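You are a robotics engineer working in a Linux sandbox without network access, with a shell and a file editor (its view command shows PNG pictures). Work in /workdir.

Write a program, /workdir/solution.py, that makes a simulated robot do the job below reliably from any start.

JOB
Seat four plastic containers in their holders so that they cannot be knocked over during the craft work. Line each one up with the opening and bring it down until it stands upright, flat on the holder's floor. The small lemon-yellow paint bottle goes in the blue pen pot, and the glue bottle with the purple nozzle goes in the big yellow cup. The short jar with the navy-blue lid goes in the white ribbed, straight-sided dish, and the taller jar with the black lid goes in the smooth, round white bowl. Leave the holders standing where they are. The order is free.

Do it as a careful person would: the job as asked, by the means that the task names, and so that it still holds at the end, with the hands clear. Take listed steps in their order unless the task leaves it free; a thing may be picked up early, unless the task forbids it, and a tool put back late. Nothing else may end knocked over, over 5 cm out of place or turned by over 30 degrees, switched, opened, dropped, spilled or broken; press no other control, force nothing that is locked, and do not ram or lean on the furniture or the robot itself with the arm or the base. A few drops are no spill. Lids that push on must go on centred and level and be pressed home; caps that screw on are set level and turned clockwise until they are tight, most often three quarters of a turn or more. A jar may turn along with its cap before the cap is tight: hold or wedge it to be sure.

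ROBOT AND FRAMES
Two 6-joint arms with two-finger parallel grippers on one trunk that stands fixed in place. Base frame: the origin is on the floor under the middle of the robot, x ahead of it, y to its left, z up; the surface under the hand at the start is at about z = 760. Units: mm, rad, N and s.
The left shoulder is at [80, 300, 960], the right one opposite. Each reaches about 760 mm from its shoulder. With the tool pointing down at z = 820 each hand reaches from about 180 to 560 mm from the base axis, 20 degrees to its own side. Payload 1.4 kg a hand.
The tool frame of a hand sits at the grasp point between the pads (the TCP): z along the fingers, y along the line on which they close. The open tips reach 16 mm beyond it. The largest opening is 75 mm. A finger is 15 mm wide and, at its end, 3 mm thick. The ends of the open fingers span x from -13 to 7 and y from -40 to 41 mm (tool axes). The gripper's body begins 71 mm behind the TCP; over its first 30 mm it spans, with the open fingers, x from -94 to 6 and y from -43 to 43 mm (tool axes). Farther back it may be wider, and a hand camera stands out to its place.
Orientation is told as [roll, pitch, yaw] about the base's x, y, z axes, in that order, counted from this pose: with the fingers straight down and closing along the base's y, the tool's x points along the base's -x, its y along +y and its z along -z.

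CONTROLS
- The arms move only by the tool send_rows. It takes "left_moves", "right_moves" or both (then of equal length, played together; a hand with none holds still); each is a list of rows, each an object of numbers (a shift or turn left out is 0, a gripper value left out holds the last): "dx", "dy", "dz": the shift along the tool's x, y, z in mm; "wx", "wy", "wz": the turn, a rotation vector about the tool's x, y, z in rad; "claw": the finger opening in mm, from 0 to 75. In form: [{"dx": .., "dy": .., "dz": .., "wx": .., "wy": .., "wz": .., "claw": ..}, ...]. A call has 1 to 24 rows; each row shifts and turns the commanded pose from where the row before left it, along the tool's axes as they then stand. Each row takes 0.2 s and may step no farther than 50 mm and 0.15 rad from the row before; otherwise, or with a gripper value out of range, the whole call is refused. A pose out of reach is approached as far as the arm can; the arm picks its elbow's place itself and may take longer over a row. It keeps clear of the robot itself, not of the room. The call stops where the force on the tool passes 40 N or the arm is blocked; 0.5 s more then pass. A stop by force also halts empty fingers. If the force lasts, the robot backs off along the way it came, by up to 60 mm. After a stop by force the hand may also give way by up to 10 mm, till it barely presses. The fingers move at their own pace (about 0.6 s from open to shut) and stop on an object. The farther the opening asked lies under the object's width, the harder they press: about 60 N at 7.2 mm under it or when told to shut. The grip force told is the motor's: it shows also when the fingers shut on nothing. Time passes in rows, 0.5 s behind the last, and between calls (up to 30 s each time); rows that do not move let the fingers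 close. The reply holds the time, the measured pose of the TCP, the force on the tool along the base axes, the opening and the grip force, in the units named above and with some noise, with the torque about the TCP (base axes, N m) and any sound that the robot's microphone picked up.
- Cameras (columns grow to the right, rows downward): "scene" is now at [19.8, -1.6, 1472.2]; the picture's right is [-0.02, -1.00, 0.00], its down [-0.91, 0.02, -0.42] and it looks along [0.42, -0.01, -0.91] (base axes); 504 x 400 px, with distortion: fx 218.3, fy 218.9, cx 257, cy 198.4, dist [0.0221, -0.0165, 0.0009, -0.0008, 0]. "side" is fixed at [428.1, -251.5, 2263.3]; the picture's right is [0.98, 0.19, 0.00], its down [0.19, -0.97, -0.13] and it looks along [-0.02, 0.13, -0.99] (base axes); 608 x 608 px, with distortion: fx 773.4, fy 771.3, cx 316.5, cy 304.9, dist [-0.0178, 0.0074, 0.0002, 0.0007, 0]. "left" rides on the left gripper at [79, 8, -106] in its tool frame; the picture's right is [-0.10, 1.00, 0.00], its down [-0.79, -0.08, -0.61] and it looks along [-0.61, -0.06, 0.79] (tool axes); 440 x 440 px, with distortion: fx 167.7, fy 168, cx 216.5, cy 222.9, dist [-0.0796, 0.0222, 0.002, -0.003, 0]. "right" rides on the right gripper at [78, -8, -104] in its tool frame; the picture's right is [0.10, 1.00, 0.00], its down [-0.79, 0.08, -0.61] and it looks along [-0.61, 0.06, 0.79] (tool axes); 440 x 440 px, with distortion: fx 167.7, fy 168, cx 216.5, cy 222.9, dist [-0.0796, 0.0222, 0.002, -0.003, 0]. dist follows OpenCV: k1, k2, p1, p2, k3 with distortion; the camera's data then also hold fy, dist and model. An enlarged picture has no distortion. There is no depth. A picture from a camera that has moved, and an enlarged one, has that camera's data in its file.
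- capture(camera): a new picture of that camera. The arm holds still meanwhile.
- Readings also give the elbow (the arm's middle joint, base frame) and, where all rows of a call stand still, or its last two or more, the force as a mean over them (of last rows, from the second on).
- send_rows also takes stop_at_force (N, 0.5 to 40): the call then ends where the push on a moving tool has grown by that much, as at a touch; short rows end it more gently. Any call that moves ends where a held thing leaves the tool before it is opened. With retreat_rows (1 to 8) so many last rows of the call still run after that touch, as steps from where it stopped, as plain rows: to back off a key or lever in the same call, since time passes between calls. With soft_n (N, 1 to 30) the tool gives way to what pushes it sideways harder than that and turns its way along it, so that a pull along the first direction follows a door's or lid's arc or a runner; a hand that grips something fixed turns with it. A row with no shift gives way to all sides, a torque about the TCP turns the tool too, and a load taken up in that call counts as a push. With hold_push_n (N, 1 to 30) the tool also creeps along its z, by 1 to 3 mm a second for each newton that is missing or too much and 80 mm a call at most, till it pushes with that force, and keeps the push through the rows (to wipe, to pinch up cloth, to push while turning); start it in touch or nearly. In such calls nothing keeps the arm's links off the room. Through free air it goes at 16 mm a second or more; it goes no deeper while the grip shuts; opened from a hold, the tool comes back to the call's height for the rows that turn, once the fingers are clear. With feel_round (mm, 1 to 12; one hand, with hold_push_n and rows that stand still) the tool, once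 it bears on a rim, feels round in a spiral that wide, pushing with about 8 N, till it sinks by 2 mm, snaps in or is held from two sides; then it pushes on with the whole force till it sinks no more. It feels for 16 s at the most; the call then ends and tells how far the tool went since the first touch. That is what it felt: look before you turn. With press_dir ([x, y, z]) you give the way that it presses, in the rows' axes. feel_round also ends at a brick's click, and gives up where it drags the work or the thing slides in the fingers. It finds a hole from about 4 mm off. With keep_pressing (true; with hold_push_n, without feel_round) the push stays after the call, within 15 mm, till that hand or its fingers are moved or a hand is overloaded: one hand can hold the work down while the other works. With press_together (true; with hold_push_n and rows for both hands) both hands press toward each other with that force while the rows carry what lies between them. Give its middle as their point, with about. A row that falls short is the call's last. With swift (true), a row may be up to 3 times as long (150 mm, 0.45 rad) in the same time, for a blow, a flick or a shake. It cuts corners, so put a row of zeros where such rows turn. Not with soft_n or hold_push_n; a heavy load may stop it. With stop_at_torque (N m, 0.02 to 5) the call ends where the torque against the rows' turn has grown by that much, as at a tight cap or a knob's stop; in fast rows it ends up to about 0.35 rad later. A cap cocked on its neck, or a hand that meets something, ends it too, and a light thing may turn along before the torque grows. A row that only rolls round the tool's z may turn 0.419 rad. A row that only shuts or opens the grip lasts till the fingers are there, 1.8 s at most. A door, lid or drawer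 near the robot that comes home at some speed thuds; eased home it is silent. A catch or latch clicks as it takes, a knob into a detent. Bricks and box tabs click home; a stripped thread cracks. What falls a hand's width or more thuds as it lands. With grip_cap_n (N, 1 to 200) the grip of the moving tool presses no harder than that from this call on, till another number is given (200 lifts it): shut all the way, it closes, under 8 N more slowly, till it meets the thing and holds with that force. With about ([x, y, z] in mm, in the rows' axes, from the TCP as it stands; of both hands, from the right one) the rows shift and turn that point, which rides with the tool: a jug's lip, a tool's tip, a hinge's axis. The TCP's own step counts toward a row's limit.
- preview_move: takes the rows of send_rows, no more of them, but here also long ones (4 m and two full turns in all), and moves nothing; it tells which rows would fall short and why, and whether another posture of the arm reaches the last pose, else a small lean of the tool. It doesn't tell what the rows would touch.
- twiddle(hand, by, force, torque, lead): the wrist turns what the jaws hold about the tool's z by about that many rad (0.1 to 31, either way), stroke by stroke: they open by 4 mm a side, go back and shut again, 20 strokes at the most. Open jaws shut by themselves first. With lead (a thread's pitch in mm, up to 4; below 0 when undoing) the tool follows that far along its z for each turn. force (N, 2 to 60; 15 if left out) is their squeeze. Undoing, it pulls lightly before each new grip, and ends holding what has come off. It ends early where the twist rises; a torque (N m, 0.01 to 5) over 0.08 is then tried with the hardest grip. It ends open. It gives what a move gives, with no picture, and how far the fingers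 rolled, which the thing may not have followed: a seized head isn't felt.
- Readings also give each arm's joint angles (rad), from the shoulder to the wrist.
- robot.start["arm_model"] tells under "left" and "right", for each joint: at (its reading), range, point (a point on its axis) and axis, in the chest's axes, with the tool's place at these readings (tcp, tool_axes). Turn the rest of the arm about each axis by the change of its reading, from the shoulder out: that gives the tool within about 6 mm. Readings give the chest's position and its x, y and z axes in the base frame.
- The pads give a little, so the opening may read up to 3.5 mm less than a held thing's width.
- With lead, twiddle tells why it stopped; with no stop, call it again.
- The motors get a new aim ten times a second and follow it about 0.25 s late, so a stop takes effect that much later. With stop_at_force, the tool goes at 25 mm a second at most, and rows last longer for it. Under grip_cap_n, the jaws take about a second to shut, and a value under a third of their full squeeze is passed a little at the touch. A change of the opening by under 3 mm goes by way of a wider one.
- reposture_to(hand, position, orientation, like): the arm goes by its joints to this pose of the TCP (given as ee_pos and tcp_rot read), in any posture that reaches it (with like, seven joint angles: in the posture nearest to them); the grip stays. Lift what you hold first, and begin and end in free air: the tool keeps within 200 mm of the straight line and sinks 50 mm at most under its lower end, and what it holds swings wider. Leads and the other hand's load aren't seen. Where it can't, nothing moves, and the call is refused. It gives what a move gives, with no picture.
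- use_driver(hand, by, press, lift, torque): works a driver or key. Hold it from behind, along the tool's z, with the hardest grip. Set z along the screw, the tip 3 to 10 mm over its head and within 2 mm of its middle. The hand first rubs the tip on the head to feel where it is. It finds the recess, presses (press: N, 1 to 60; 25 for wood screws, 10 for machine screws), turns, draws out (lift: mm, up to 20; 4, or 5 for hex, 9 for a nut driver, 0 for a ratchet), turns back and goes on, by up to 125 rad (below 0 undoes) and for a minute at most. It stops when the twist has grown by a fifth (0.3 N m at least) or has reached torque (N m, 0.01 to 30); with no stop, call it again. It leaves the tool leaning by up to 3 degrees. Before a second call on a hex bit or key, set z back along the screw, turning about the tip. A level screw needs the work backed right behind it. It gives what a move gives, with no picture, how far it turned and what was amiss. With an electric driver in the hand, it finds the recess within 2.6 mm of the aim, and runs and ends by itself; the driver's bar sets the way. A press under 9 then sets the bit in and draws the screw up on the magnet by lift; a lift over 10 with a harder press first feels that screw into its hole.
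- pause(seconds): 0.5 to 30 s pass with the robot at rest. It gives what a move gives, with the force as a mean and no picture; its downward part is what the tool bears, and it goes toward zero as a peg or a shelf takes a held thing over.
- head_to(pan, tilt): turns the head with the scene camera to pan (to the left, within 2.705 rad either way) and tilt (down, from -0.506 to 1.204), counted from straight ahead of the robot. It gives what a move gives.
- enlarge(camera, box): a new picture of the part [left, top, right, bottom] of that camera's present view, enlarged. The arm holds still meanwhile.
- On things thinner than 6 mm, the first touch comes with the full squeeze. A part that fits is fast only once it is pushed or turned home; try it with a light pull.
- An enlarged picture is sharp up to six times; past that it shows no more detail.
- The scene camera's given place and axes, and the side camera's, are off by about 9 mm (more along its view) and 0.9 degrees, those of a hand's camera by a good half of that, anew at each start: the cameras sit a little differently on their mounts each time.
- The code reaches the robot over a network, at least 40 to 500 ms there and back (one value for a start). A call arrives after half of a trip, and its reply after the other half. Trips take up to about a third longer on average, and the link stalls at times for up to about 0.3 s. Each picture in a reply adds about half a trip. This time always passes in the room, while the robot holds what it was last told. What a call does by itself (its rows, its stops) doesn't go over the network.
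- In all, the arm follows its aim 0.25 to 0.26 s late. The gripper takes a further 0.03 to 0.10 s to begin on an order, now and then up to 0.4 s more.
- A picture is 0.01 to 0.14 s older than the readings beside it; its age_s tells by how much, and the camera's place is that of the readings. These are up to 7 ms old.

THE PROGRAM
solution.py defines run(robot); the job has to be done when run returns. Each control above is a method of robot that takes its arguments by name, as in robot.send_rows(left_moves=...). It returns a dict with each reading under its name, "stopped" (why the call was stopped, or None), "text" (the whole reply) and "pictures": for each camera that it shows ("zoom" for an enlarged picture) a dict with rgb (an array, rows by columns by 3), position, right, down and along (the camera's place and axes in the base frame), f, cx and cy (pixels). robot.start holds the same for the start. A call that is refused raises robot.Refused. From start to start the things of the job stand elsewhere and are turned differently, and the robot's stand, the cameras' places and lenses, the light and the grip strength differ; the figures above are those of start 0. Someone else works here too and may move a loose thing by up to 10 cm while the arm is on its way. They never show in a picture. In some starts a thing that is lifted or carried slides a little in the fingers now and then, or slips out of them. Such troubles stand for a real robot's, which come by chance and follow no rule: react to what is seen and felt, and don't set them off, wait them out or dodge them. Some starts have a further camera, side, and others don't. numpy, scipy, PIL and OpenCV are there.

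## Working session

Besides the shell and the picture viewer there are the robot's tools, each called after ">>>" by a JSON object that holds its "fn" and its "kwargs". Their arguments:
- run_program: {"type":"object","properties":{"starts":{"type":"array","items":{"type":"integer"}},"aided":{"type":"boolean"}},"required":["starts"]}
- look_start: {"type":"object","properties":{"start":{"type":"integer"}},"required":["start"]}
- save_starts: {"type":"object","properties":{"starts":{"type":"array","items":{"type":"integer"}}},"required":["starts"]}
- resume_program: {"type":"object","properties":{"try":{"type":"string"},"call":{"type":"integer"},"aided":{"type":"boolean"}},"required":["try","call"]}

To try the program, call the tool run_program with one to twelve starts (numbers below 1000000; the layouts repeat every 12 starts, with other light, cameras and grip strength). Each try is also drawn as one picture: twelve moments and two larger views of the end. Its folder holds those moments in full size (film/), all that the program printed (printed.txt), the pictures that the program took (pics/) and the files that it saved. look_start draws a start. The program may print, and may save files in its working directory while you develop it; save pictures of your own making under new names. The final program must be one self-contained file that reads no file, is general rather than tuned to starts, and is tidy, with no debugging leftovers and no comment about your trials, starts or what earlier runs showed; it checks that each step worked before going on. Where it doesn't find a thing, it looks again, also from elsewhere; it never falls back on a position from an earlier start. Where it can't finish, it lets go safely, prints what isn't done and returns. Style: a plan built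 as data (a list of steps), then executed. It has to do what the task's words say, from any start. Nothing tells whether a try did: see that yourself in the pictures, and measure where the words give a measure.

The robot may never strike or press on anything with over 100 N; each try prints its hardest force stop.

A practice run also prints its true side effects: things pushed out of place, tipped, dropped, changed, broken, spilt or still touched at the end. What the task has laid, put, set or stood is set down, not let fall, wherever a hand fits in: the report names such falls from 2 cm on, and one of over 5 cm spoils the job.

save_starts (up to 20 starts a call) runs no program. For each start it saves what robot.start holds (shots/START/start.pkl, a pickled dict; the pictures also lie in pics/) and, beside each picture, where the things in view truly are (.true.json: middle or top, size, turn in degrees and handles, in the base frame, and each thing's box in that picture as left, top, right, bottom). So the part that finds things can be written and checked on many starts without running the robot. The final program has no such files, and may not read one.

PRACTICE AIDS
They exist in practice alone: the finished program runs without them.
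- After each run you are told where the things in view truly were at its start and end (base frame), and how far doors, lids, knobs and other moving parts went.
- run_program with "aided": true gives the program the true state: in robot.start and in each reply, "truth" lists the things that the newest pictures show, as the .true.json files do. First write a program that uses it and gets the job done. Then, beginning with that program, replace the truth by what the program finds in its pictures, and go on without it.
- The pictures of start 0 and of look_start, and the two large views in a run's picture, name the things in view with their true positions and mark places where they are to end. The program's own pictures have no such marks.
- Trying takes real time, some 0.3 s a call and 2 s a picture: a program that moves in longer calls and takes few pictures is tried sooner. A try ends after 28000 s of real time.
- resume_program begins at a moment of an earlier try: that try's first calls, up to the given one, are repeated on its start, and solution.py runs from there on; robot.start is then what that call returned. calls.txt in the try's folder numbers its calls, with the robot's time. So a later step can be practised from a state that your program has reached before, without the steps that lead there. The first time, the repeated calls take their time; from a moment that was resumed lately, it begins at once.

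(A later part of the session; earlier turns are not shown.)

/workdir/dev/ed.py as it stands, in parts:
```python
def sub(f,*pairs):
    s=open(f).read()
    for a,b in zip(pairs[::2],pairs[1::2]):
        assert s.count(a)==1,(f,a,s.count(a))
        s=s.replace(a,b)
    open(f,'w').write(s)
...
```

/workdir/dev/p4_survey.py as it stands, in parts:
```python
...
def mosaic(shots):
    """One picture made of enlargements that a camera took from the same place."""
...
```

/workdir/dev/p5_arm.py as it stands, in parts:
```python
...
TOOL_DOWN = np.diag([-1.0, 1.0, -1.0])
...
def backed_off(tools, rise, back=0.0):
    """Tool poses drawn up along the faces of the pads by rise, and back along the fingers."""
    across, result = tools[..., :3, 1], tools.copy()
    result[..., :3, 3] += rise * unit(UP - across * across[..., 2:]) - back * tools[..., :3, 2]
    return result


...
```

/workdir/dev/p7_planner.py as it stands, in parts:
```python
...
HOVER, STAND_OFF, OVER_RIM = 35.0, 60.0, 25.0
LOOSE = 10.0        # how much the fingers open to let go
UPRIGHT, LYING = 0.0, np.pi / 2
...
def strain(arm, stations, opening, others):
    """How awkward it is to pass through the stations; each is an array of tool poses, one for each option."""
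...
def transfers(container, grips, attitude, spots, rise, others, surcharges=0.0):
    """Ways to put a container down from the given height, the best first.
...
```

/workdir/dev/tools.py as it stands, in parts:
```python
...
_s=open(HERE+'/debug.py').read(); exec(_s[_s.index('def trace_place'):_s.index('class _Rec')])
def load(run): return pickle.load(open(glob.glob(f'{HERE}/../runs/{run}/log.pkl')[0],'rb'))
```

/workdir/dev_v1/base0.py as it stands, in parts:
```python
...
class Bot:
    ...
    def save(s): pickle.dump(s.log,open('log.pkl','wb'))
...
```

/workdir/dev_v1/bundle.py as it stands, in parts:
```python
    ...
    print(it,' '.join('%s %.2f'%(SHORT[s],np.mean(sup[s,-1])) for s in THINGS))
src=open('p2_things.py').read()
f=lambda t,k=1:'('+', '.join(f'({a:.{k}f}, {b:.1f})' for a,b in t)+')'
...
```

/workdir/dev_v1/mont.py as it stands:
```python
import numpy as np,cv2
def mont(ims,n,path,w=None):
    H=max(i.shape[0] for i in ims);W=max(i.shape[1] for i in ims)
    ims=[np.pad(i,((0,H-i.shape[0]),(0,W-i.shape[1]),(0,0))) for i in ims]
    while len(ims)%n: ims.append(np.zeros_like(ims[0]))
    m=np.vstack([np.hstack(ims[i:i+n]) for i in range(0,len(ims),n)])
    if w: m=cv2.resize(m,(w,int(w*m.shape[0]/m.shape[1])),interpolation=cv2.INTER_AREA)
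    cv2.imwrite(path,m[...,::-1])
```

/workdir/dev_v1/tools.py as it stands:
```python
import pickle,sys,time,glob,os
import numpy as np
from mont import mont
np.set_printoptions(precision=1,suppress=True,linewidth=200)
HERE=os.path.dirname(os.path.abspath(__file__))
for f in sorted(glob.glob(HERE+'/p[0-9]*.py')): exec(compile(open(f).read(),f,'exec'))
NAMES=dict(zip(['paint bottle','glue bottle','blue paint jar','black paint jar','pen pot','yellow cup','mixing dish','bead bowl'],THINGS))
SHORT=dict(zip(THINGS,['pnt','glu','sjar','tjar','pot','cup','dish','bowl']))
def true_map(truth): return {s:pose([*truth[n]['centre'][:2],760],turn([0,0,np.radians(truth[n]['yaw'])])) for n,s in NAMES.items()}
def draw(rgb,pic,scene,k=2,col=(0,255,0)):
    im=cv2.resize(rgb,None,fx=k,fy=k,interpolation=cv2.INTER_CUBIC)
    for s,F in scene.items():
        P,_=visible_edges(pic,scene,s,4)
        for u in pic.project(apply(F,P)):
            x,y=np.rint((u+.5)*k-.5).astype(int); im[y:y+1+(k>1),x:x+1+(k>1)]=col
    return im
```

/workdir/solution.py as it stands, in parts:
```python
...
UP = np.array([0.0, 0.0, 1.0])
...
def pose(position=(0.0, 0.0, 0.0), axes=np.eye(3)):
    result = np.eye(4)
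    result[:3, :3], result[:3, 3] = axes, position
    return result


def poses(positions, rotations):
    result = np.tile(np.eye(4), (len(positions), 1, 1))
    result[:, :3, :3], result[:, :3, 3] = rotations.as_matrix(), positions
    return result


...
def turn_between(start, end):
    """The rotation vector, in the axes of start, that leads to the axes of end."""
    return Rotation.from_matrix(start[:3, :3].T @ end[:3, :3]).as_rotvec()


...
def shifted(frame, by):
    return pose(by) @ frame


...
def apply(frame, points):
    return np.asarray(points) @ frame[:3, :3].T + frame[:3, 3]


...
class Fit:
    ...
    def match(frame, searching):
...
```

View /workdir/runs/019_start0/film.png

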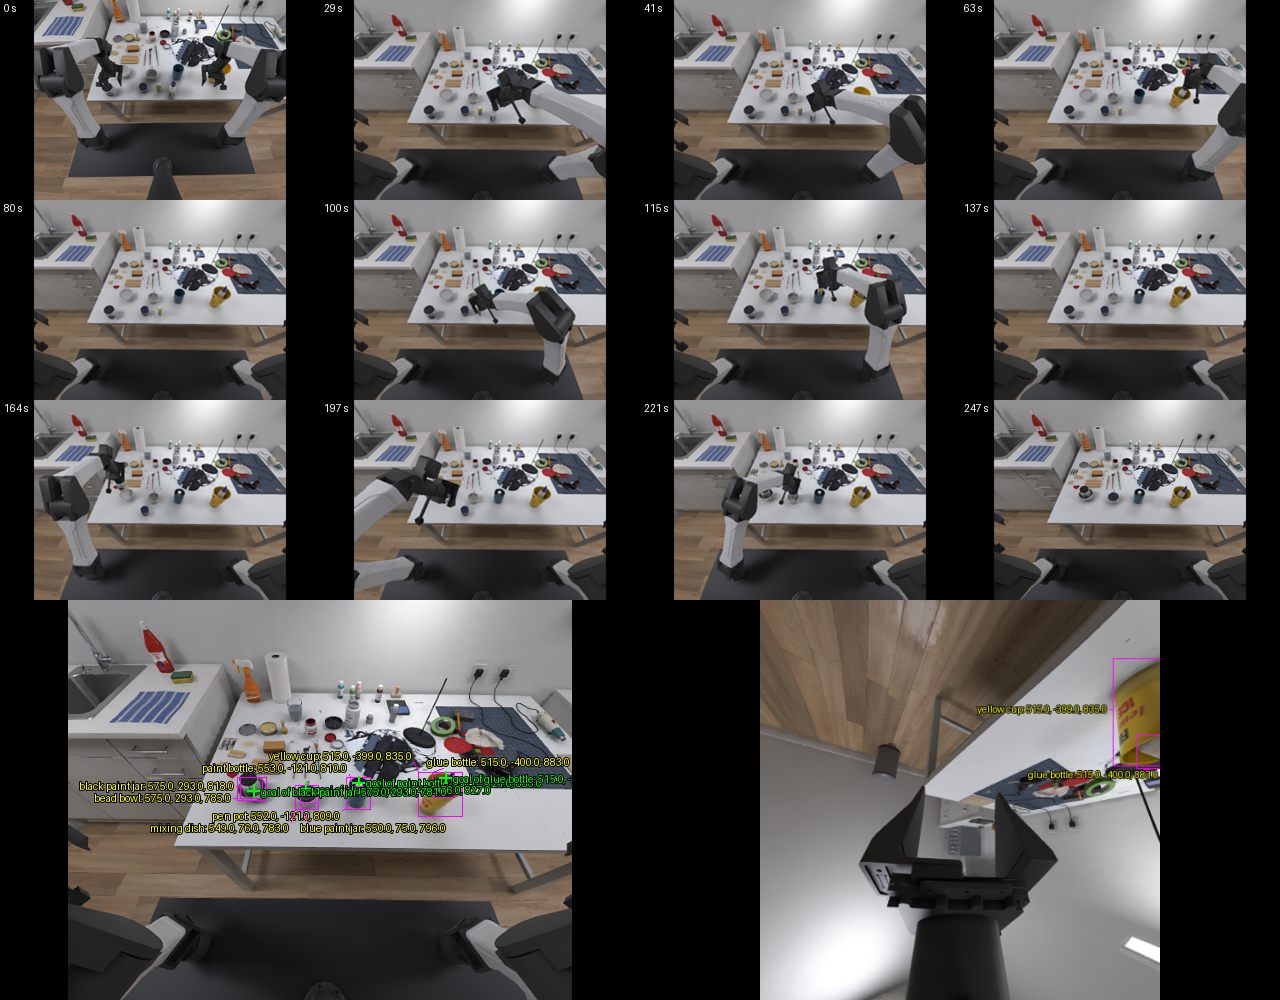

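```bash
cd /workdir/dev && rm -rf ../dev_v3 && mkdir ../dev_v3 && cp p[0-9]*.py debug.py ../dev_v3/ && cat > final.py <<'E'
# builds the final solution.py: the parts without the tracing lines; then a small lint
import glob,re,ast,builtins
src=''.join(open(f).read() for f in sorted(glob.glob('p[0-9]*.py')))
src=''.join(l for l in src.splitlines(True) if not re.match(r'\s*trace\w*\(',l))
assert 'trace' not in src and 'truth' not in src and 'open(' not in src
tree=ast.parse(src)
open('../solution.py','w').write(src)
loads={n.id for n in ast.walk(tree) if isinstance(n,ast.Name) and isinstance(n.ctx,ast.Load)}|{n.attr for n in ast.walk(tree) if isinstance(n,ast.Attribute) and isinstance(n.ctx,ast.Load)}
defs=set()
for n in ast.walk(tree):
    if isinstance(n,(ast.FunctionDef,ast.ClassDef)): defs.add(n.name)
    if isinstance(n,ast.Name) and isinstance(n.ctx,ast.Store): defs.add(n.id)
    if isinstance(n,ast.Attribute) and isinstance(n.ctx,ast.Store): defs.add(n.attr)
    if isinstance(n,ast.alias): defs.add(n.asname or n.name)
    if isinstance(n,ast.arg): defs.add(n.arg)
print('unused',sorted(defs-loads))
print('undefined',sorted({n.id for n in ast.walk(tree) if isinstance(n,ast.Name)}-defs-set(dir(builtins))))
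for f in ast.walk(tree):
    if isinstance(f,ast.FunctionDef):
        st={n.id for n in ast.walk(f) if isinstance(n,ast.Name) and isinstance(n.ctx,ast.Store)}|{a.arg for a in f.args.args}
        ld={n.id for n in ast.walk(f) if isinstance(n,ast.Name) and isinstance(n.ctx,ast.Load)}
        u=[x for x in st-ld if not x.startswith('_') and x!='self']
        if u: print('local unused',f.name,u)
print('lines',src.count('\n'),'long',[(i+1,len(l)) for i,l in enumerate(src.splitlines()) if len(l)>120])
E
python3 final.py
```

```text
unused ['_', '__init__', '_eye']
undefined ['refusal', 'trouble']
lines 1630 long [(234, 170), (774, 121), (778, 121), (920, 128), (990, 122), (1225, 124), (1279, 121), (1311, 123), (1318, 122), (1332, 125)]
```

```bash
cd /workdir/dev && for n in 234 774 778 920 990 1225 1279 1311 1318 1332; do sed -n "${n}p" ../solution.py; done
```

```text
    outline=((32.5, 0.0), (33.8, 3.5), (33.6, 89.9), (31.8, 99.2), (24.5, 110.1), (14.4, 124.9), (14.0, 132.4), (14.4, 132.7), (14.3, 147.9), (7.3, 150.6), (3.2, 174.6)),
        return np.array([(x, side * (self.opening / 2 + y), z, radius) for side in (-1, 1) for x, y, z, radius in balls])
        return self.paired(((4, 1, 14, 3), (-3, 1, 13, 3), (4, 2, 5, 3), (-11, 2, 4, 3), (3, 3, -5, 4), (-18, 3, -5, 4)))
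        return poses(self.base + swing.apply(way[:, :3]), swing * Rotation.from_euler("YXZ", way[:, 4:])) @ pose(axes=TOOL_DOWN)
            moves = [np.r_[(inverse(start) @ end)[:3, 3], turn_between(start, end)] for start, end in zip(part, part[1:])]
TILTS = np.array([pose(axes=turn((0.0, -angle, 0.0)) @ TOOL_DOWN) for angle in np.radians([35, 45, *range(-170, 181, 10)])])
        costs = grip.cost + surcharges + strain(grip.arm, [tools, shifted(tools, UP * rise)], grip.width + LOOSE, others)
            stations = [tools, backed_off(tools, HOVER / 2), backed_off(tools, HOVER), backed_off(tools, HOVER, STAND_OFF)]
                    grips.append(Grip(arm, options[tilt, heading], openings[narrow], width, costs[narrow, tilt, heading]))
        return [replace(option, holder=holder) for option in transfers(self.container, grips, UPRIGHT, [seat], rise, others)]
```

```bash
cd /workdir/dev && python3 - <<'E'
from ed import *
sub('p2_things.py','(24.5, 110.1), (14.4, 124.9), (14.0, 132.4), (14.4, 132.7), (14.3','(24.5, 110.1), (14.4, 124.9), (14.0, 132.4),\n             (14.4, 132.7), (14.3')
sub('p5_arm.py',
'radius) for side in (-1, 1) for x, y, z, radius in balls])','radius)\n                         for side in (-1, 1) for x, y, z, radius in balls])',
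'(-11, 2, 4, 3), (3, 3, -5, 4)','(-11, 2, 4, 3),\n                            (3, 3, -5, 4)',
'''        return poses(self.base + swing.apply(way[:, :3]), swing * Rotation.from_euler("YXZ", way[:, 4:])) @ pose(axes=TOOL_DOWN)''',
'''        leans = Rotation.from_euler("YXZ", way[:, 4:])
        return poses(self.base + swing.apply(way[:, :3]), swing * leans) @ pose(axes=TOOL_DOWN)''',
'turn_between(start, end)] for start, end in zip(part, part[1:])]','turn_between(start, end)]\n                     for start, end in zip(part, part[1:])]')
sub('p7_planner.py',
'@ TOOL_DOWN) for angle in np.radians([35','@ TOOL_DOWN)\n                  for angle in np.radians([35',
'''        costs = grip.cost + surcharges + strain(grip.arm, [tools, shifted(tools, UP * rise)], grip.width + LOOSE, others)''',
'''        stations = [tools, shifted(tools, UP * rise)]
        costs = grip.cost + surcharges + strain(grip.arm, stations, grip.width + LOOSE, others)''',
'backed_off(tools, HOVER), backed_off(tools, HOVER, STAND_OFF)]','backed_off(tools, HOVER),\n                        backed_off(tools, HOVER, STAND_OFF)]',
'openings[narrow], width, costs[narrow, tilt, heading]))','openings[narrow], width,\n                                      costs[narrow, tilt, heading]))',
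'''        return [replace(option, holder=holder) for option in transfers(self.container, grips, UPRIGHT, [seat], rise, others)]''',
'''        options = transfers(self.container, grips, UPRIGHT, [seat], rise, others)
        return [replace(option, holder=holder) for option in options]''')
E
python3 final.py; md5sum ../solution.py
```

```text
unused ['_', '__init__', '_eye']
undefined ['refusal', 'trouble']
lines 1640 long []
20ae29b531bc0f6f9f89e93c0e94f584  ../solution.py
```

>>> {"fn": "run_program", "kwargs": {"starts": [37,31]}}

```text
start 37: the simulator could not run this start; take another

start 31: the program ran to its end; ended at 343 s after 192 calls; force stops 0; side effects: none; picture: runs/020_start31/film.png
truly, at the start (base frame, mm): paint bottle middle [439.0, 24.0, 806.0], turned -50.0 degrees; pen pot middle [522.0, -175.0, 809.0], turned 173.0 degrees; blue paint jar middle [430.0, 130.0, 788.0], turned -90.0 degrees; mixing dish middle [570.0, 113.0, 783.0], turned -44.0 degrees; glue bottle middle [413.0, -216.0, 847.0], turned -176.0 degrees; yellow cup middle [515.0, -359.0, 835.0], turned -44.0 degrees; black paint jar middle [416.0, 317.0, 804.0], turned 64.0 degrees; bead bowl middle [601.0, 273.0, 785.0], turned 98.0 degrees; black paint lid middle [416.0, 317.0, 845.0], turned 64.0 degrees; blue paint lid middle [430.0, 130.0, 813.0], turned -90.0 degrees; bottle cap middle [439.0, 24.0, 848.0], turned -51.0 degrees; small wooden heart middle [679.0, 410.0, 763.0], turned -80.0 degrees; pine plaque middle [730.0, 270.0, 766.0], turned -90.0 degrees; wooden star middle [743.0, 476.0, 763.0], turned -70.0 degrees; fine brush middle [749.0, 141.0, 764.0], turned -2.0 degrees; slatted wooden heart middle [829.0,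 -218.0, 764.0], turned 154.0 degrees
truly, at the end (base frame, mm): paint bottle middle [525.0, -175.0, 810.0], turned -69.0 degrees; pen pot middle [522.0, -175.0, 809.0], turned 173.0 degrees; blue paint jar middle [573.0, 114.0, 796.0], turned -86.0 degrees; mixing dish middle [570.0, 113.0, 783.0], turned -44.0 degrees; glue bottle middle [518.0, -361.0, 884.0], turned 160.0 degrees; yellow cup middle [520.0, -361.0, 835.0], turned -43.0 degrees; black paint jar middle [601.0, 273.0, 818.0], turned 58.0 degrees; bead bowl middle [601.0, 273.0, 785.0], turned 98.0 degrees
check_hold: the lemon-yellow paint bottle has slid too far to be carried
```

View /workdir/runs/020_start31/film.png

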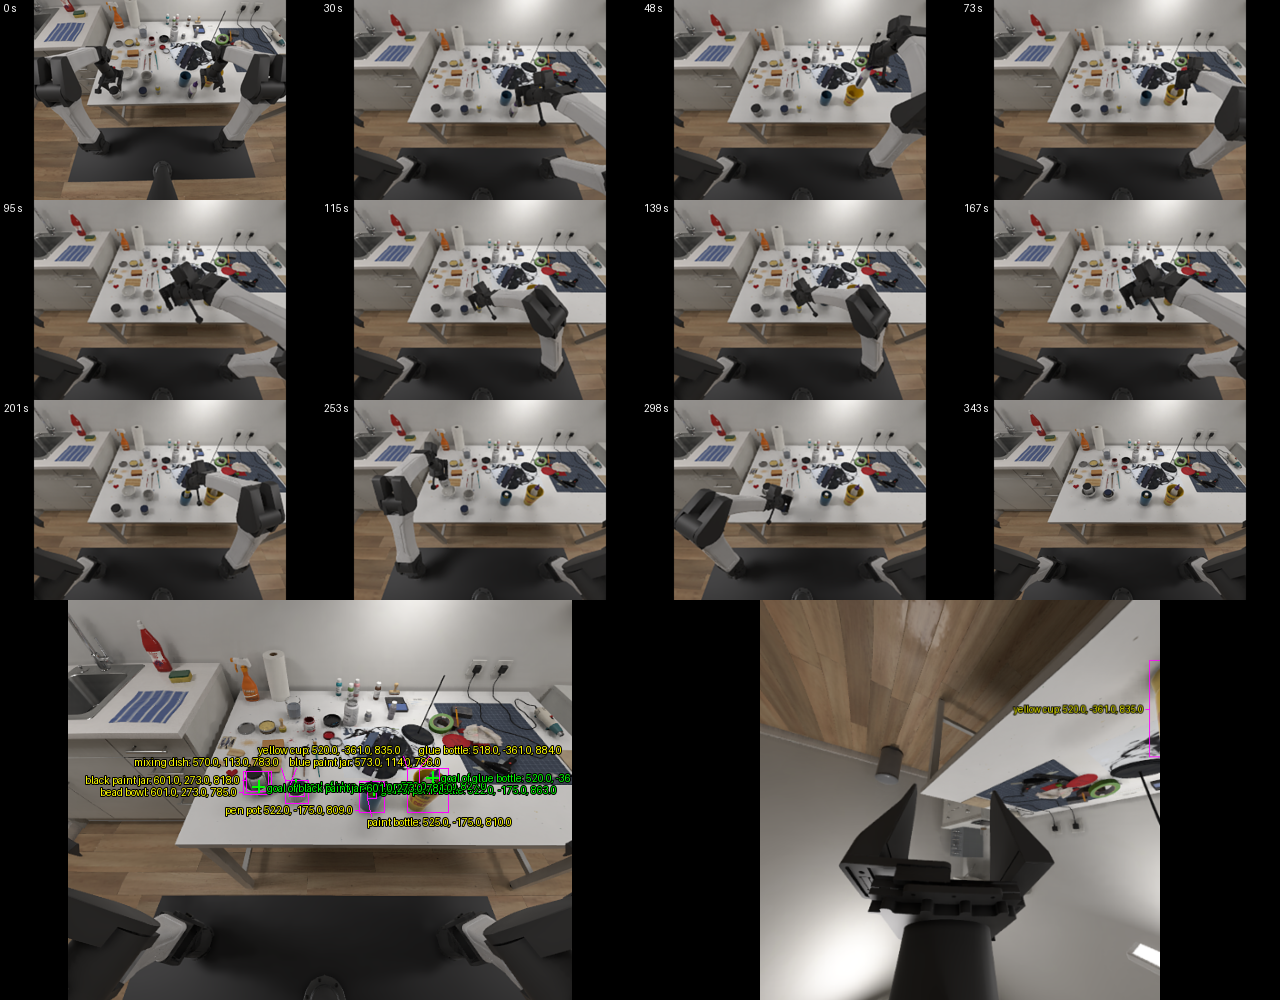

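```bash
cd /workdir/runs/020_start31; ls; ls film; ls pics | tail -12; cat printed.txt; tail -5 calls.txt | cut -c1-300
```

```text
calls.txt
film
film.png
pics
printed.txt
solution.py
00_0s.png
01_30s.png
02_48s.png
03_73s.png
04_95s.png
05_115s.png
06_139s.png
07_167s.png
08_201s.png
09_253s.png
10_298s.png
11_343s.png
210_zoom.json
210_zoom.png
215_zoom.json
215_zoom.png
218_zoom.json
218_zoom.png
224_zoom.json
224_zoom.png
225_zoom.json
225_zoom.png
226_zoom.json
226_zoom.png
check_hold: the lemon-yellow paint bottle has slid too far to be carried
188 340.5 s send_rows
189 341.7 s head_to
190 341.9 s enlarge
191 342.2 s enlarge
192 342.5 s enlarge
```

>>> {"fn": "run_program", "kwargs": {"starts": [32,33,34,35,36,38,39,40,41,42]}}

```text
start 32: the program ran to its end; ended at 264 s after 149 calls; force stops 0; side effects: none; picture: runs/021_start32/film.png
truly, at the start (base frame, mm): paint bottle middle [561.0, 46.0, 806.0], turned -157.0 degrees; pen pot middle [483.0, -67.0, 809.0], turned -44.0 degrees; blue paint jar middle [430.0, 180.0, 788.0], turned -90.0 degrees; mixing dish middle [550.0, 159.0, 783.0], turned -15.0 degrees; glue bottle middle [412.0, 35.0, 847.0], turned -15.0 degrees; yellow cup middle [527.0, -252.0, 835.0], turned 58.0 degrees; black paint jar middle [402.0, 345.0, 804.0], turned 144.0 degrees; bead bowl middle [543.0, 421.0, 785.0], turned 102.0 degrees; black paint lid middle [402.0, 345.0, 845.0], turned 144.0 degrees; blue paint lid middle [430.0, 180.0, 813.0], turned -90.0 degrees; bottle cap middle [561.0, 46.0, 848.0], turned -157.0 degrees; small wooden heart middle [679.0, 460.0, 763.0], turned -80.0 degrees; pine plaque middle [730.0, 320.0, 766.0], turned -90.0 degrees; fine brush middle [749.0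, 191.0, 764.0], turned -2.0 degrees; wooden star middle [743.0, 526.0, 763.0], turned -70.0 degrees; wide brush middle [760.0, 146.0, 765.0], turned 2.0 degrees
truly, at the end (base frame, mm): paint bottle middle [488.0, -70.0, 810.0], turned -172.0 degrees; pen pot middle [483.0, -67.0, 809.0], turned -44.0 degrees; blue paint jar middle [552.0, 161.0, 796.0], turned -96.0 degrees; mixing dish middle [550.0, 159.0, 783.0], turned -15.0 degrees; glue bottle middle [528.0, -251.0, 883.0], turned -50.0 degrees; yellow cup middle [529.0, -251.0, 835.0], turned 59.0 degrees; black paint jar middle [543.0, 421.0, 818.0], turned 148.0 degrees; bead bowl middle [543.0, 421.0, 785.0], turned 102.0 degrees; black paint lid middle [543.0, 422.0, 859.0], turned 148.0 degrees

start 33: the program ran to its end; ended at 350 s after 185 calls; force stops 0; side effects: none; picture: runs/021_start33/film.png
truly, at the start (base frame, mm): paint bottle middle [454.0, 39.0, 806.0], turned 167.0 degrees; pen pot middle [503.0, -84.0, 809.0], turned -159.0 degrees; blue paint jar middle [430.0, 180.0, 788.0], turned -90.0 degrees; mixing dish middle [561.0, 43.0, 783.0], turned 91.0 degrees; glue bottle middle [497.0, -193.0, 847.0], turned 52.0 degrees; yellow cup middle [514.0, -344.0, 835.0], turned -111.0 degrees; black paint jar middle [440.0, 444.0, 804.0], turned 134.0 degrees; bead bowl middle [444.0, 302.0, 785.0], turned 101.0 degrees; blue paint lid middle [430.0, 180.0, 813.0], turned -90.0 degrees; black paint lid middle [440.0, 444.0, 845.0], turned 134.0 degrees; bottle cap middle [454.0, 39.0, 848.0], turned 167.0 degrees; small wooden heart middle [679.0, 460.0, 763.0], turned -80.0 degrees; pine plaque middle [730.0, 320.0, 766.0], turned -90.0 degrees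; fine brush middle [749.0, 191.0, 764.0], turned -2.0 degrees; wooden star middle [743.0, 526.0, 763.0], turned -70.0 degrees; wide brush middle [760.0, 146.0, 765.0], turned 2.0 degrees
truly, at the end (base frame, mm): paint bottle middle [505.0, -83.0, 810.0], turned 151.0 degrees; pen pot middle [503.0, -84.0, 809.0], turned -159.0 degrees; blue paint jar middle [563.0, 40.0, 796.0], turned -119.0 degrees; mixing dish middle [561.0, 43.0, 783.0], turned 91.0 degrees; glue bottle middle [515.0, -345.0, 883.0], turned 29.0 degrees; yellow cup middle [515.0, -344.0, 835.0], turned -111.0 degrees; black paint jar middle [444.0, 302.0, 818.0], turned 118.0 degrees; bead bowl middle [444.0, 302.0, 785.0], turned 101.0 degrees; black paint lid middle [444.0, 301.0, 859.0], turned 118.0 degrees
check_hold: the jar with the navy-blue lid has slid too far to be carried

start 34: the program ran to its end; ended at 306 s after 155 calls; force stops 0; side effects: none; picture: runs/021_start34/film.png
truly, at the start (base frame, mm): paint bottle middle [446.0, 20.0, 806.0], turned -152.0 degrees; pen pot middle [599.0, -116.0, 809.0], turned 164.0 degrees; blue paint jar middle [480.0, 130.0, 788.0], turned -90.0 degrees; mixing dish middle [595.0, 69.0, 783.0], turned -174.0 degrees; glue bottle middle [462.0, -124.0, 847.0], turned -125.0 degrees; yellow cup middle [466.0, -295.0, 835.0], turned -9.0 degrees; black paint jar middle [458.0, 283.0, 804.0], turned -21.0 degrees; bead bowl middle [595.0, 237.0, 785.0], turned 20.0 degrees; black paint lid middle [458.0, 283.0, 845.0], turned -21.0 degrees; blue paint lid middle [480.0, 130.0, 813.0], turned -90.0 degrees; bottle cap middle [446.0, 20.0, 848.0], turned -152.0 degrees; small wooden heart middle [729.0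, 410.0, 763.0], turned -80.0 degrees; pine plaque middle [780.0, 270.0, 766.0], turned -90.0 degrees; wooden star middle [793.0, 476.0, 763.0], turned -70.0 degrees
truly, at the end (base frame, mm): paint bottle middle [606.0, -114.0, 810.0], turned -168.0 degrees; pen pot middle [599.0, -116.0, 809.0], turned 164.0 degrees; blue paint jar middle [596.0, 71.0, 796.0], turned -87.0 degrees; mixing dish middle [595.0, 69.0, 783.0], turned -174.0 degrees; glue bottle middle [468.0, -295.0, 883.0], turned -153.0 degrees; yellow cup middle [468.0, -295.0, 835.0], turned -9.0 degrees; black paint jar middle [595.0, 237.0, 818.0], turned -27.0 degrees; bead bowl middle [595.0, 237.0, 785.0], turned 20.0 degrees

start 35: the program ran to its end; ended at 254 s after 154 calls; force stops 0; side effects: none; picture: runs/021_start35/film.png
truly, at the start (base frame, mm): paint bottle middle [393.0, -36.0, 806.0], turned 156.0 degrees; pen pot middle [535.0, -67.0, 809.0], turned -29.0 degrees; blue paint jar middle [430.0, 130.0, 788.0], turned -90.0 degrees; mixing dish middle [544.0, 56.0, 783.0], turned -70.0 degrees; glue bottle middle [403.0, -256.0, 847.0], turned -31.0 degrees; yellow cup middle [537.0, -286.0, 835.0], turned -173.0 degrees; black paint jar middle [427.0, 382.0, 804.0], turned 3.0 degrees; bead bowl middle [603.0, 286.0, 785.0], turned -96.0 degrees; black paint lid middle [427.0, 382.0, 845.0], turned 3.0 degrees; blue paint lid middle [430.0, 130.0, 813.0], turned -90.0 degrees; bottle cap middle [393.0, -36.0, 848.0], turned 156.0 degrees; small wooden heart middle [679.0, 410.0, 763.0], turned -80.0 degrees; pine plaque middle [730.0, 270.0, 766.0], turned -90.0 degrees; fine brush middle [749.0, 141.0, 764.0], turned -2.0 degrees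; wooden tag middle [810.0, 420.0, 763.0], turned -102.0 degrees
truly, at the end (base frame, mm): paint bottle middle [535.0, -66.0, 810.0], turned 142.0 degrees; pen pot middle [535.0, -67.0, 809.0], turned -29.0 degrees; blue paint jar middle [545.0, 56.0, 796.0], turned -96.0 degrees; mixing dish middle [544.0, 56.0, 783.0], turned -70.0 degrees; glue bottle middle [539.0, -285.0, 883.0], turned -34.0 degrees; yellow cup middle [539.0, -286.0, 835.0], turned -173.0 degrees; black paint jar middle [603.0, 286.0, 818.0], turned -13.0 degrees; bead bowl middle [603.0, 286.0, 785.0], turned -96.0 degrees

start 36: the program ran to its end; ended at 312 s after 161 calls; force stops 0; side effects: none; picture: runs/021_start36/film.png
truly, at the start (base frame, mm): paint bottle middle [423.0, 22.0, 806.0], turned 131.0 degrees; pen pot middle [552.0, -121.0, 809.0], turned 76.0 degrees; blue paint jar middle [430.0, 130.0, 788.0], turned -90.0 degrees; mixing dish middle [549.0, 76.0, 783.0], turned 47.0 degrees; glue bottle middle [390.0, -71.0, 847.0], turned 177.0 degrees; yellow cup middle [514.0, -398.0, 835.0], turned 78.0 degrees; black paint jar middle [408.0, 361.0, 804.0], turned -92.0 degrees; bead bowl middle [575.0, 293.0, 785.0], turned -85.0 degrees; black paint lid middle [408.0, 361.0, 845.0], turned -92.0 degrees; blue paint lid middle [430.0, 130.0, 813.0], turned -90.0 degrees; bottle cap middle [423.0, 22.0, 848.0], turned 131.0 degrees; small wooden heart middle [679.0, 410.0, 763.0], turned -80.0 degrees; pine plaque middle [730.0, 270.0, 766.0], turned -90.0 degrees; wooden star middle [743.0, 476.0, 763.0], turned -70.0 degrees; fine brush middle [749.0, 141.0, 764.0], turned -2.0 degrees; slatted wooden heart middle [829.0, -218.0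, 764.0], turned 154.0 degrees
truly, at the end (base frame, mm): paint bottle middle [557.0, -119.0, 810.0], turned 113.0 degrees; pen pot middle [552.0, -121.0, 809.0], turned 76.0 degrees; blue paint jar middle [549.0, 75.0, 796.0], turned -86.0 degrees; mixing dish middle [549.0, 76.0, 783.0], turned 47.0 degrees; glue bottle middle [517.0, -398.0, 883.0], turned 133.0 degrees; yellow cup middle [517.0, -398.0, 835.0], turned 77.0 degrees; black paint jar middle [575.0, 293.0, 818.0], turned -98.0 degrees; bead bowl middle [575.0, 293.0, 785.0], turned -85.0 degrees

start 38: the program ran to its end; ended at 251 s after 153 calls; force stops 0; side effects: none; picture: runs/021_start38/film.png
truly, at the start (base frame, mm): paint bottle middle [531.0, -54.0, 806.0], turned -102.0 degrees; pen pot middle [618.0, -137.0, 809.0], turned 177.0 degrees; blue paint jar middle [480.0, 130.0, 788.0], turned -90.0 degrees; mixing dish middle [600.0, 87.0, 783.0], turned -127.0 degrees; glue bottle middle [427.0, -143.0, 847.0], turned 141.0 degrees; yellow cup middle [581.0, -336.0, 835.0], turned -60.0 degrees; black paint jar middle [491.0, 310.0, 804.0], turned -88.0 degrees; bead bowl middle [622.0, 241.0, 785.0], turned -76.0 degrees; black paint lid middle [491.0, 310.0, 845.0], turned -88.0 degrees; blue paint lid middle [480.0, 130.0, 813.0], turned -90.0 degrees; bottle cap middle [531.0, -54.0, 848.0], turned -102.0 degrees; small wooden heart middle [729.0, 410.0, 763.0], turned -80.0 degrees; pine plaque middle [780.0, 270.0, 766.0], turned -90.0 degrees
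truly, at the end (base frame, mm): paint bottle middle [621.0, -137.0, 810.0], turned -108.0 degrees; pen pot middle [618.0, -137.0, 809.0], turned 177.0 degrees; blue paint jar middle [602.0, 87.0, 796.0], turned -86.0 degrees; mixing dish middle [600.0, 87.0, 783.0], turned -127.0 degrees; glue bottle middle [585.0, -338.0, 883.0], turned 116.0 degrees; yellow cup middle [586.0, -338.0, 835.0], turned -58.0 degrees; black paint jar middle [622.0, 241.0, 818.0], turned -94.0 degrees; bead bowl middle [622.0, 241.0, 785.0], turned -76.0 degrees

start 39: the program ran to its end; ended at 331 s after 188 calls; force stops 0; side effects: none; picture: runs/021_start39/film.png
truly, at the start (base frame, mm): paint bottle middle [441.0, 8.0, 806.0], turned -36.0 degrees; pen pot middle [592.0, -109.0, 809.0], turned 48.0 degrees; blue paint jar middle [480.0, 130.0, 788.0], turned -90.0 degrees; mixing dish middle [624.0, 110.0, 783.0], turned -127.0 degrees; glue bottle middle [573.0, -228.0, 847.0], turned -148.0 degrees; yellow cup middle [549.0, -379.0, 835.0], turned -173.0 degrees; black paint jar middle [481.0, 395.0, 804.0], turned -51.0 degrees; bead bowl middle [487.0, 269.0, 785.0], turned -175.0 degrees; black paint lid middle [481.0, 395.0, 845.0], turned -51.0 degrees; blue paint lid middle [480.0, 130.0, 813.0], turned -90.0 degrees; bottle cap middle [441.0, 8.0, 848.0], turned -36.0 degrees; small wooden heart middle [729.0, 410.0, 763.0], turned -80.0 degrees; pine plaque middle [780.0, 270.0, 766.0], turned -90.0 degrees; wooden star middle [793.0, 476.0, 763.0], turned -70.0 degrees
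truly, at the end (base frame, mm): paint bottle middle [594.0, -109.0, 810.0], turned -59.0 degrees; pen pot middle [592.0, -109.0, 809.0], turned 48.0 degrees; blue paint jar middle [627.0, 111.0, 796.0], turned -86.0 degrees; mixing dish middle [624.0, 111.0, 783.0], turned -128.0 degrees; glue bottle middle [552.0, -379.0, 883.0], turned -164.0 degrees; yellow cup middle [552.0, -379.0, 835.0], turned -173.0 degrees; black paint jar middle [487.0, 269.0, 818.0], turned -67.0 degrees; bead bowl middle [487.0, 269.0, 785.0], turned -175.0 degrees
check_hold: the lemon-yellow paint bottle has slid too far to be carried

start 40: the program ran to its end; ended at 256 s after 158 calls; force stops 0; side effects: none; picture: runs/021_start40/film.png
truly, at the start (base frame, mm): paint bottle middle [451.0, -109.0, 806.0], turned 32.0 degrees; pen pot middle [545.0, -131.0, 809.0], turned -64.0 degrees; blue paint jar middle [430.0, 80.0, 788.0], turned -90.0 degrees; mixing dish middle [538.0, 21.0, 783.0], turned -162.0 degrees; glue bottle middle [407.0, -208.0, 847.0], turned -38.0 degrees; yellow cup middle [475.0, -350.0, 835.0], turned -84.0 degrees; black paint jar middle [438.0, 199.0, 804.0], turned 9.0 degrees; bead bowl middle [566.0, 275.0, 785.0], turned -73.0 degrees; black paint lid middle [438.0, 199.0, 845.0], turned 9.0 degrees; blue paint lid middle [430.0, 80.0, 813.0], turned -90.0 degrees; bottle cap middle [451.0, -109.0, 848.0], turned 32.0 degrees; small wooden heart middle [679.0, 360.0, 763.0], turned -80.0 degrees; pine plaque middle [730.0, 220.0, 766.0], turned -90.0 degrees; wooden star middle [743.0, 426.0, 763.0], turned -70.0 degrees; fine brush middle [749.0, 91.0, 764.0], turned -2.0 degrees; wooden tag middle [810.0,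 370.0, 763.0], turned -102.0 degrees
truly, at the end (base frame, mm): paint bottle middle [549.0, -130.0, 810.0], turned 25.0 degrees; pen pot middle [545.0, -131.0, 809.0], turned -64.0 degrees; blue paint jar middle [540.0, 21.0, 796.0], turned -106.0 degrees; mixing dish middle [538.0, 21.0, 783.0], turned -162.0 degrees; glue bottle middle [476.0, -350.0, 883.0], turned -65.0 degrees; yellow cup middle [476.0, -350.0, 835.0], turned -83.0 degrees; black paint jar middle [566.0, 275.0, 818.0], turned 23.0 degrees; bead bowl middle [566.0, 275.0, 785.0], turned -73.0 degrees

start 41: the program ran to its end; ended at 256 s after 148 calls; force stops 0; side effects: none; picture: runs/021_start41/film.png
truly, at the start (base frame, mm): paint bottle middle [399.0, -18.0, 806.0], turned -168.0 degrees; pen pot middle [529.0, -35.0, 809.0], turned 70.0 degrees; blue paint jar middle [430.0, 130.0, 788.0], turned -90.0 degrees; mixing dish middle [562.0, 111.0, 783.0], turned -118.0 degrees; glue bottle middle [386.0, -239.0, 847.0], turned -89.0 degrees; yellow cup middle [475.0, -354.0, 835.0], turned -177.0 degrees; black paint jar middle [445.0, 328.0, 804.0], turned -141.0 degrees; bead bowl middle [568.0, 299.0, 785.0], turned 4.0 degrees; black paint lid middle [445.0, 328.0, 845.0], turned -141.0 degrees; blue paint lid middle [430.0, 130.0, 813.0], turned -90.0 degrees; bottle cap middle [399.0, -18.0, 848.0], turned -168.0 degrees; small wooden heart middle [679.0, 410.0, 763.0], turned -80.0 degrees; pine plaque middle [730.0, 270.0, 766.0], turned -90.0 degrees; wooden star middle [743.0, 476.0, 763.0], turned -70.0 degrees; fine brush middle [749.0, 141.0, 764.0], turned -2.0 degrees; wooden tag middle [810.0, 420.0, 763.0], turned -102.0 degrees
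truly, at the end (base frame, mm): paint bottle middle [532.0, -34.0, 810.0], turned -174.0 degrees; pen pot middle [529.0, -35.0, 809.0], turned 70.0 degrees; blue paint jar middle [562.0, 112.0, 796.0], turned -86.0 degrees; mixing dish middle [562.0, 111.0, 783.0], turned -118.0 degrees; glue bottle middle [478.0, -354.0, 883.0], turned -106.0 degrees; yellow cup middle [478.0, -353.0, 835.0], turned -177.0 degrees; black paint jar middle [568.0, 299.0, 818.0], turned -147.0 degrees; bead bowl middle [568.0, 299.0, 785.0], turned 4.0 degrees

start 42: the program ran to its end; ended at 332 s after 174 calls; force stops 0; side effects: none; picture: runs/021_start42/film.png
truly, at the start (base frame, mm): paint bottle middle [427.0, 44.0, 806.0], turned 130.0 degrees; pen pot middle [600.0, -157.0, 809.0], turned -52.0 degrees; blue paint jar middle [480.0, 130.0, 788.0], turned -90.0 degrees; mixing dish middle [623.0, 125.0, 783.0], turned -76.0 degrees; glue bottle middle [468.0, -115.0, 847.0], turned -45.0 degrees; yellow cup middle [530.0, -317.0, 835.0], turned -18.0 degrees; black paint jar middle [442.0, 307.0, 804.0], turned 46.0 degrees; bead bowl middle [603.0, 360.0, 785.0], turned 51.0 degrees; black paint lid middle [442.0, 307.0, 845.0], turned 46.0 degrees; blue paint lid middle [480.0, 130.0, 813.0], turned -90.0 degrees; bottle cap middle [427.0, 44.0, 848.0], turned 130.0 degrees; small wooden heart middle [729.0, 410.0, 763.0], turned -80.0 degrees; pine plaque middle [780.0, 270.0, 766.0], turned -90.0 degrees; wooden star middle [793.0, 476.0, 763.0], turned -70.0 degrees
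truly, at the end (base frame, mm): paint bottle middle [605.0, -156.0, 810.0], turned 103.0 degrees; pen pot middle [600.0, -157.0, 809.0], turned -52.0 degrees; blue paint jar middle [623.0, 126.0, 796.0], turned -91.0 degrees; mixing dish middle [623.0, 125.0, 783.0], turned -76.0 degrees; glue bottle middle [531.0, -317.0, 884.0], turned -71.0 degrees; yellow cup middle [531.0, -317.0, 835.0], turned -18.0 degrees; black paint jar middle [603.0, 360.0, 818.0], turned 60.0 degrees; bead bowl middle [603.0, 360.0, 785.0], turned 51.0 degrees
carry: the jar with the navy-blue lid slipped out of the fingers
```

```bash
cd /workdir/dev && cat > ends.py <<'E'
import glob,json,sys,cv2,numpy as np
from tools import mosaic
from PIL import Image
ims=[]
for d in sorted(sum([glob.glob('../runs/'+a) for a in sys.argv[1:]],[])):
    fs=sorted(glob.glob(d+'/pics/*_zoom.png'))[-3:]
    shots=[]
    for f in fs:
        j=json.load(open(f[:-3]+'json')); shots.append({**j,'rgb':np.array(Image.open(f).convert('RGB'))})
    m=mosaic(shots)['rgb'].astype(np.uint8)
    h,w=m.shape[:2]; m=m[int(.22*h):int(.80*h),int(.10*w):int(.92*w)]
    m=cv2.resize(m,(900,int(900*m.shape[0]/m.shape[1])),interpolation=cv2.INTER_AREA)
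    m=cv2.resize(m,(900,206))
    cv2.putText(m,d.split('_')[-1],(5,200),0,0.7,(255,0,0),2); ims.append(m)
if len(ims)%2: ims.append(ims[0]*0)
Image.fromarray(np.vstack([np.hstack(ims[i:i+2]) for i in range(0,len(ims),2)])).save('../v/ends.png')
E
python3 ends.py '020_start31' '021_*'; sed -n '118,150p' ../runs/021_start42/calls.txt | cut -c1-160; ls ../runs/021_start42/pics/*.png | tail -32 | xargs -n1 basename | tr '\n' ' '
```

```text
118 225.3 s send_rows
119 229.1 s send_rows
120 229.4 s enlarge
121 232.7 s send_rows
122 234.3 s send_rows
123 235.8 s send_rows
124 236.0 s enlarge
125 238.7 s send_rows
126 241.3 s send_rows
127 241.5 s enlarge
128 245.0 s send_rows
129 246.4 s send_rows
130 249.3 s send_rows
131 254.6 s send_rows
132 256.2 s send_rows
133 257.4 s head_to
134 257.7 s enlarge
135 258.1 s enlarge
136 258.5 s enlarge
137 269.3 s send_rows
138 269.6 s enlarge
139 273.2 s send_rows
140 273.4 s enlarge
141 275.7 s send_rows
142 279.6 s send_rows
143 281.0 s send_rows
144 282.2 s send_rows
145 282.4 s enlarge
146 285.7 s send_rows
147 285.9 s enlarge
148 288.1 s send_rows
149 290.9 s send_rows
150 291.1 s enlarge
110_zoom.png 114_zoom.png 116_zoom.png 118_zoom.png 122_zoom.png 128_zoom.png 132_zoom.png 137_zoom.png 138_zoom.png 139_zoom.png 141_zoom.png 143_zoom.png 147_zoom.png 151_zoom.png 155_zoom.png 163_zoom.png 164_zoom.png 165_zoom.png 168_zoom.png 170_zoom.png 175_zoom.png 178_zoom.png 181_zoom.png 183_zoom.png 185_zoom.png 188_zoom.png 190_zoom.png 196_zoom.png 200_zoom.png 205_zoom.png 206_zoom.png 207_zoom.png 
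```

View /workdir/v/ends.png

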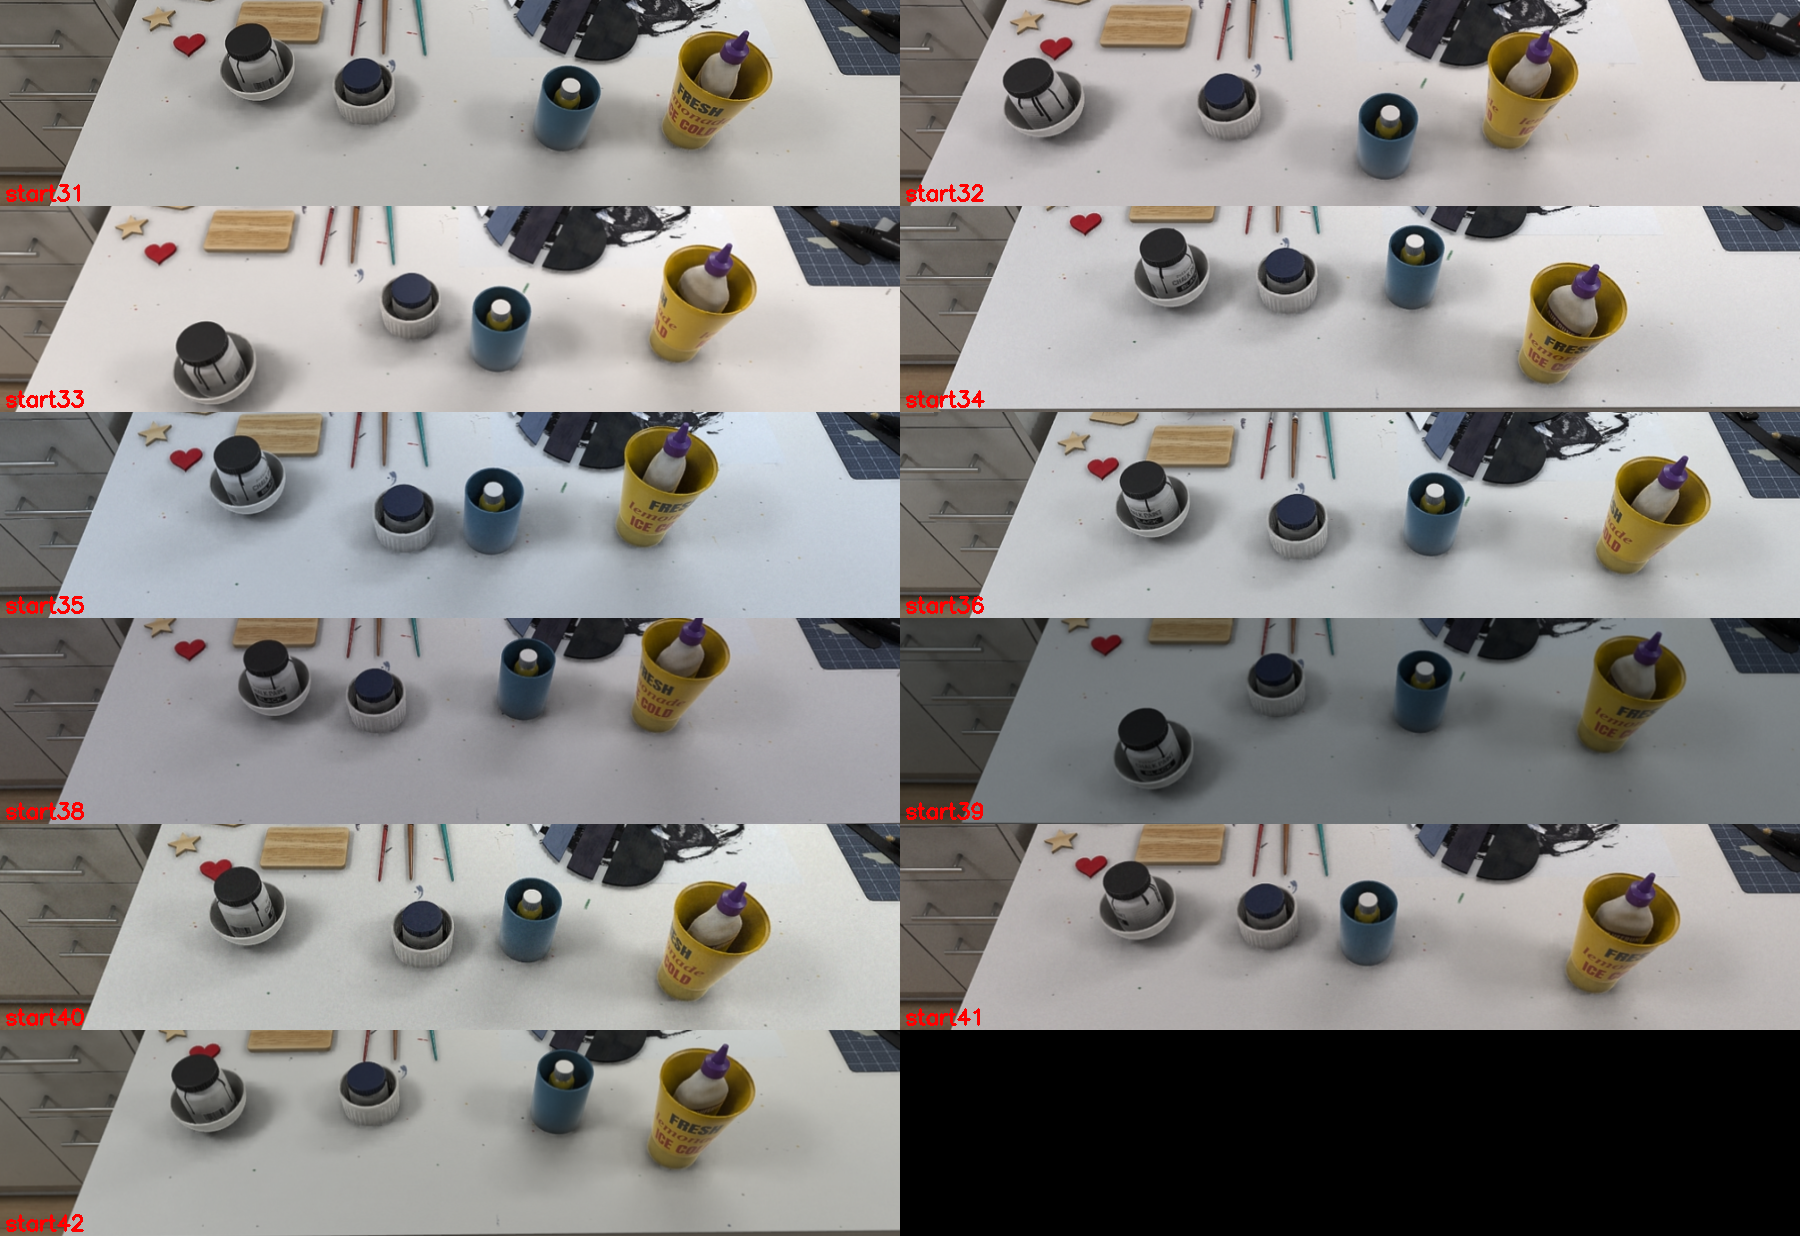

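```bash
cd /workdir/dev && python3 - <<'E'
from PIL import Image
import numpy as np
ims=[np.array(Image.open(f'../runs/021_start42/pics/{n}_zoom.png').convert('RGB').resize((450,450 if n not in (163,164) else 450))) for n in (151,155,164,170)]
Image.fromarray(np.hstack(ims)).save('../v/slip42.png')
E
```

```text
(no output)
```

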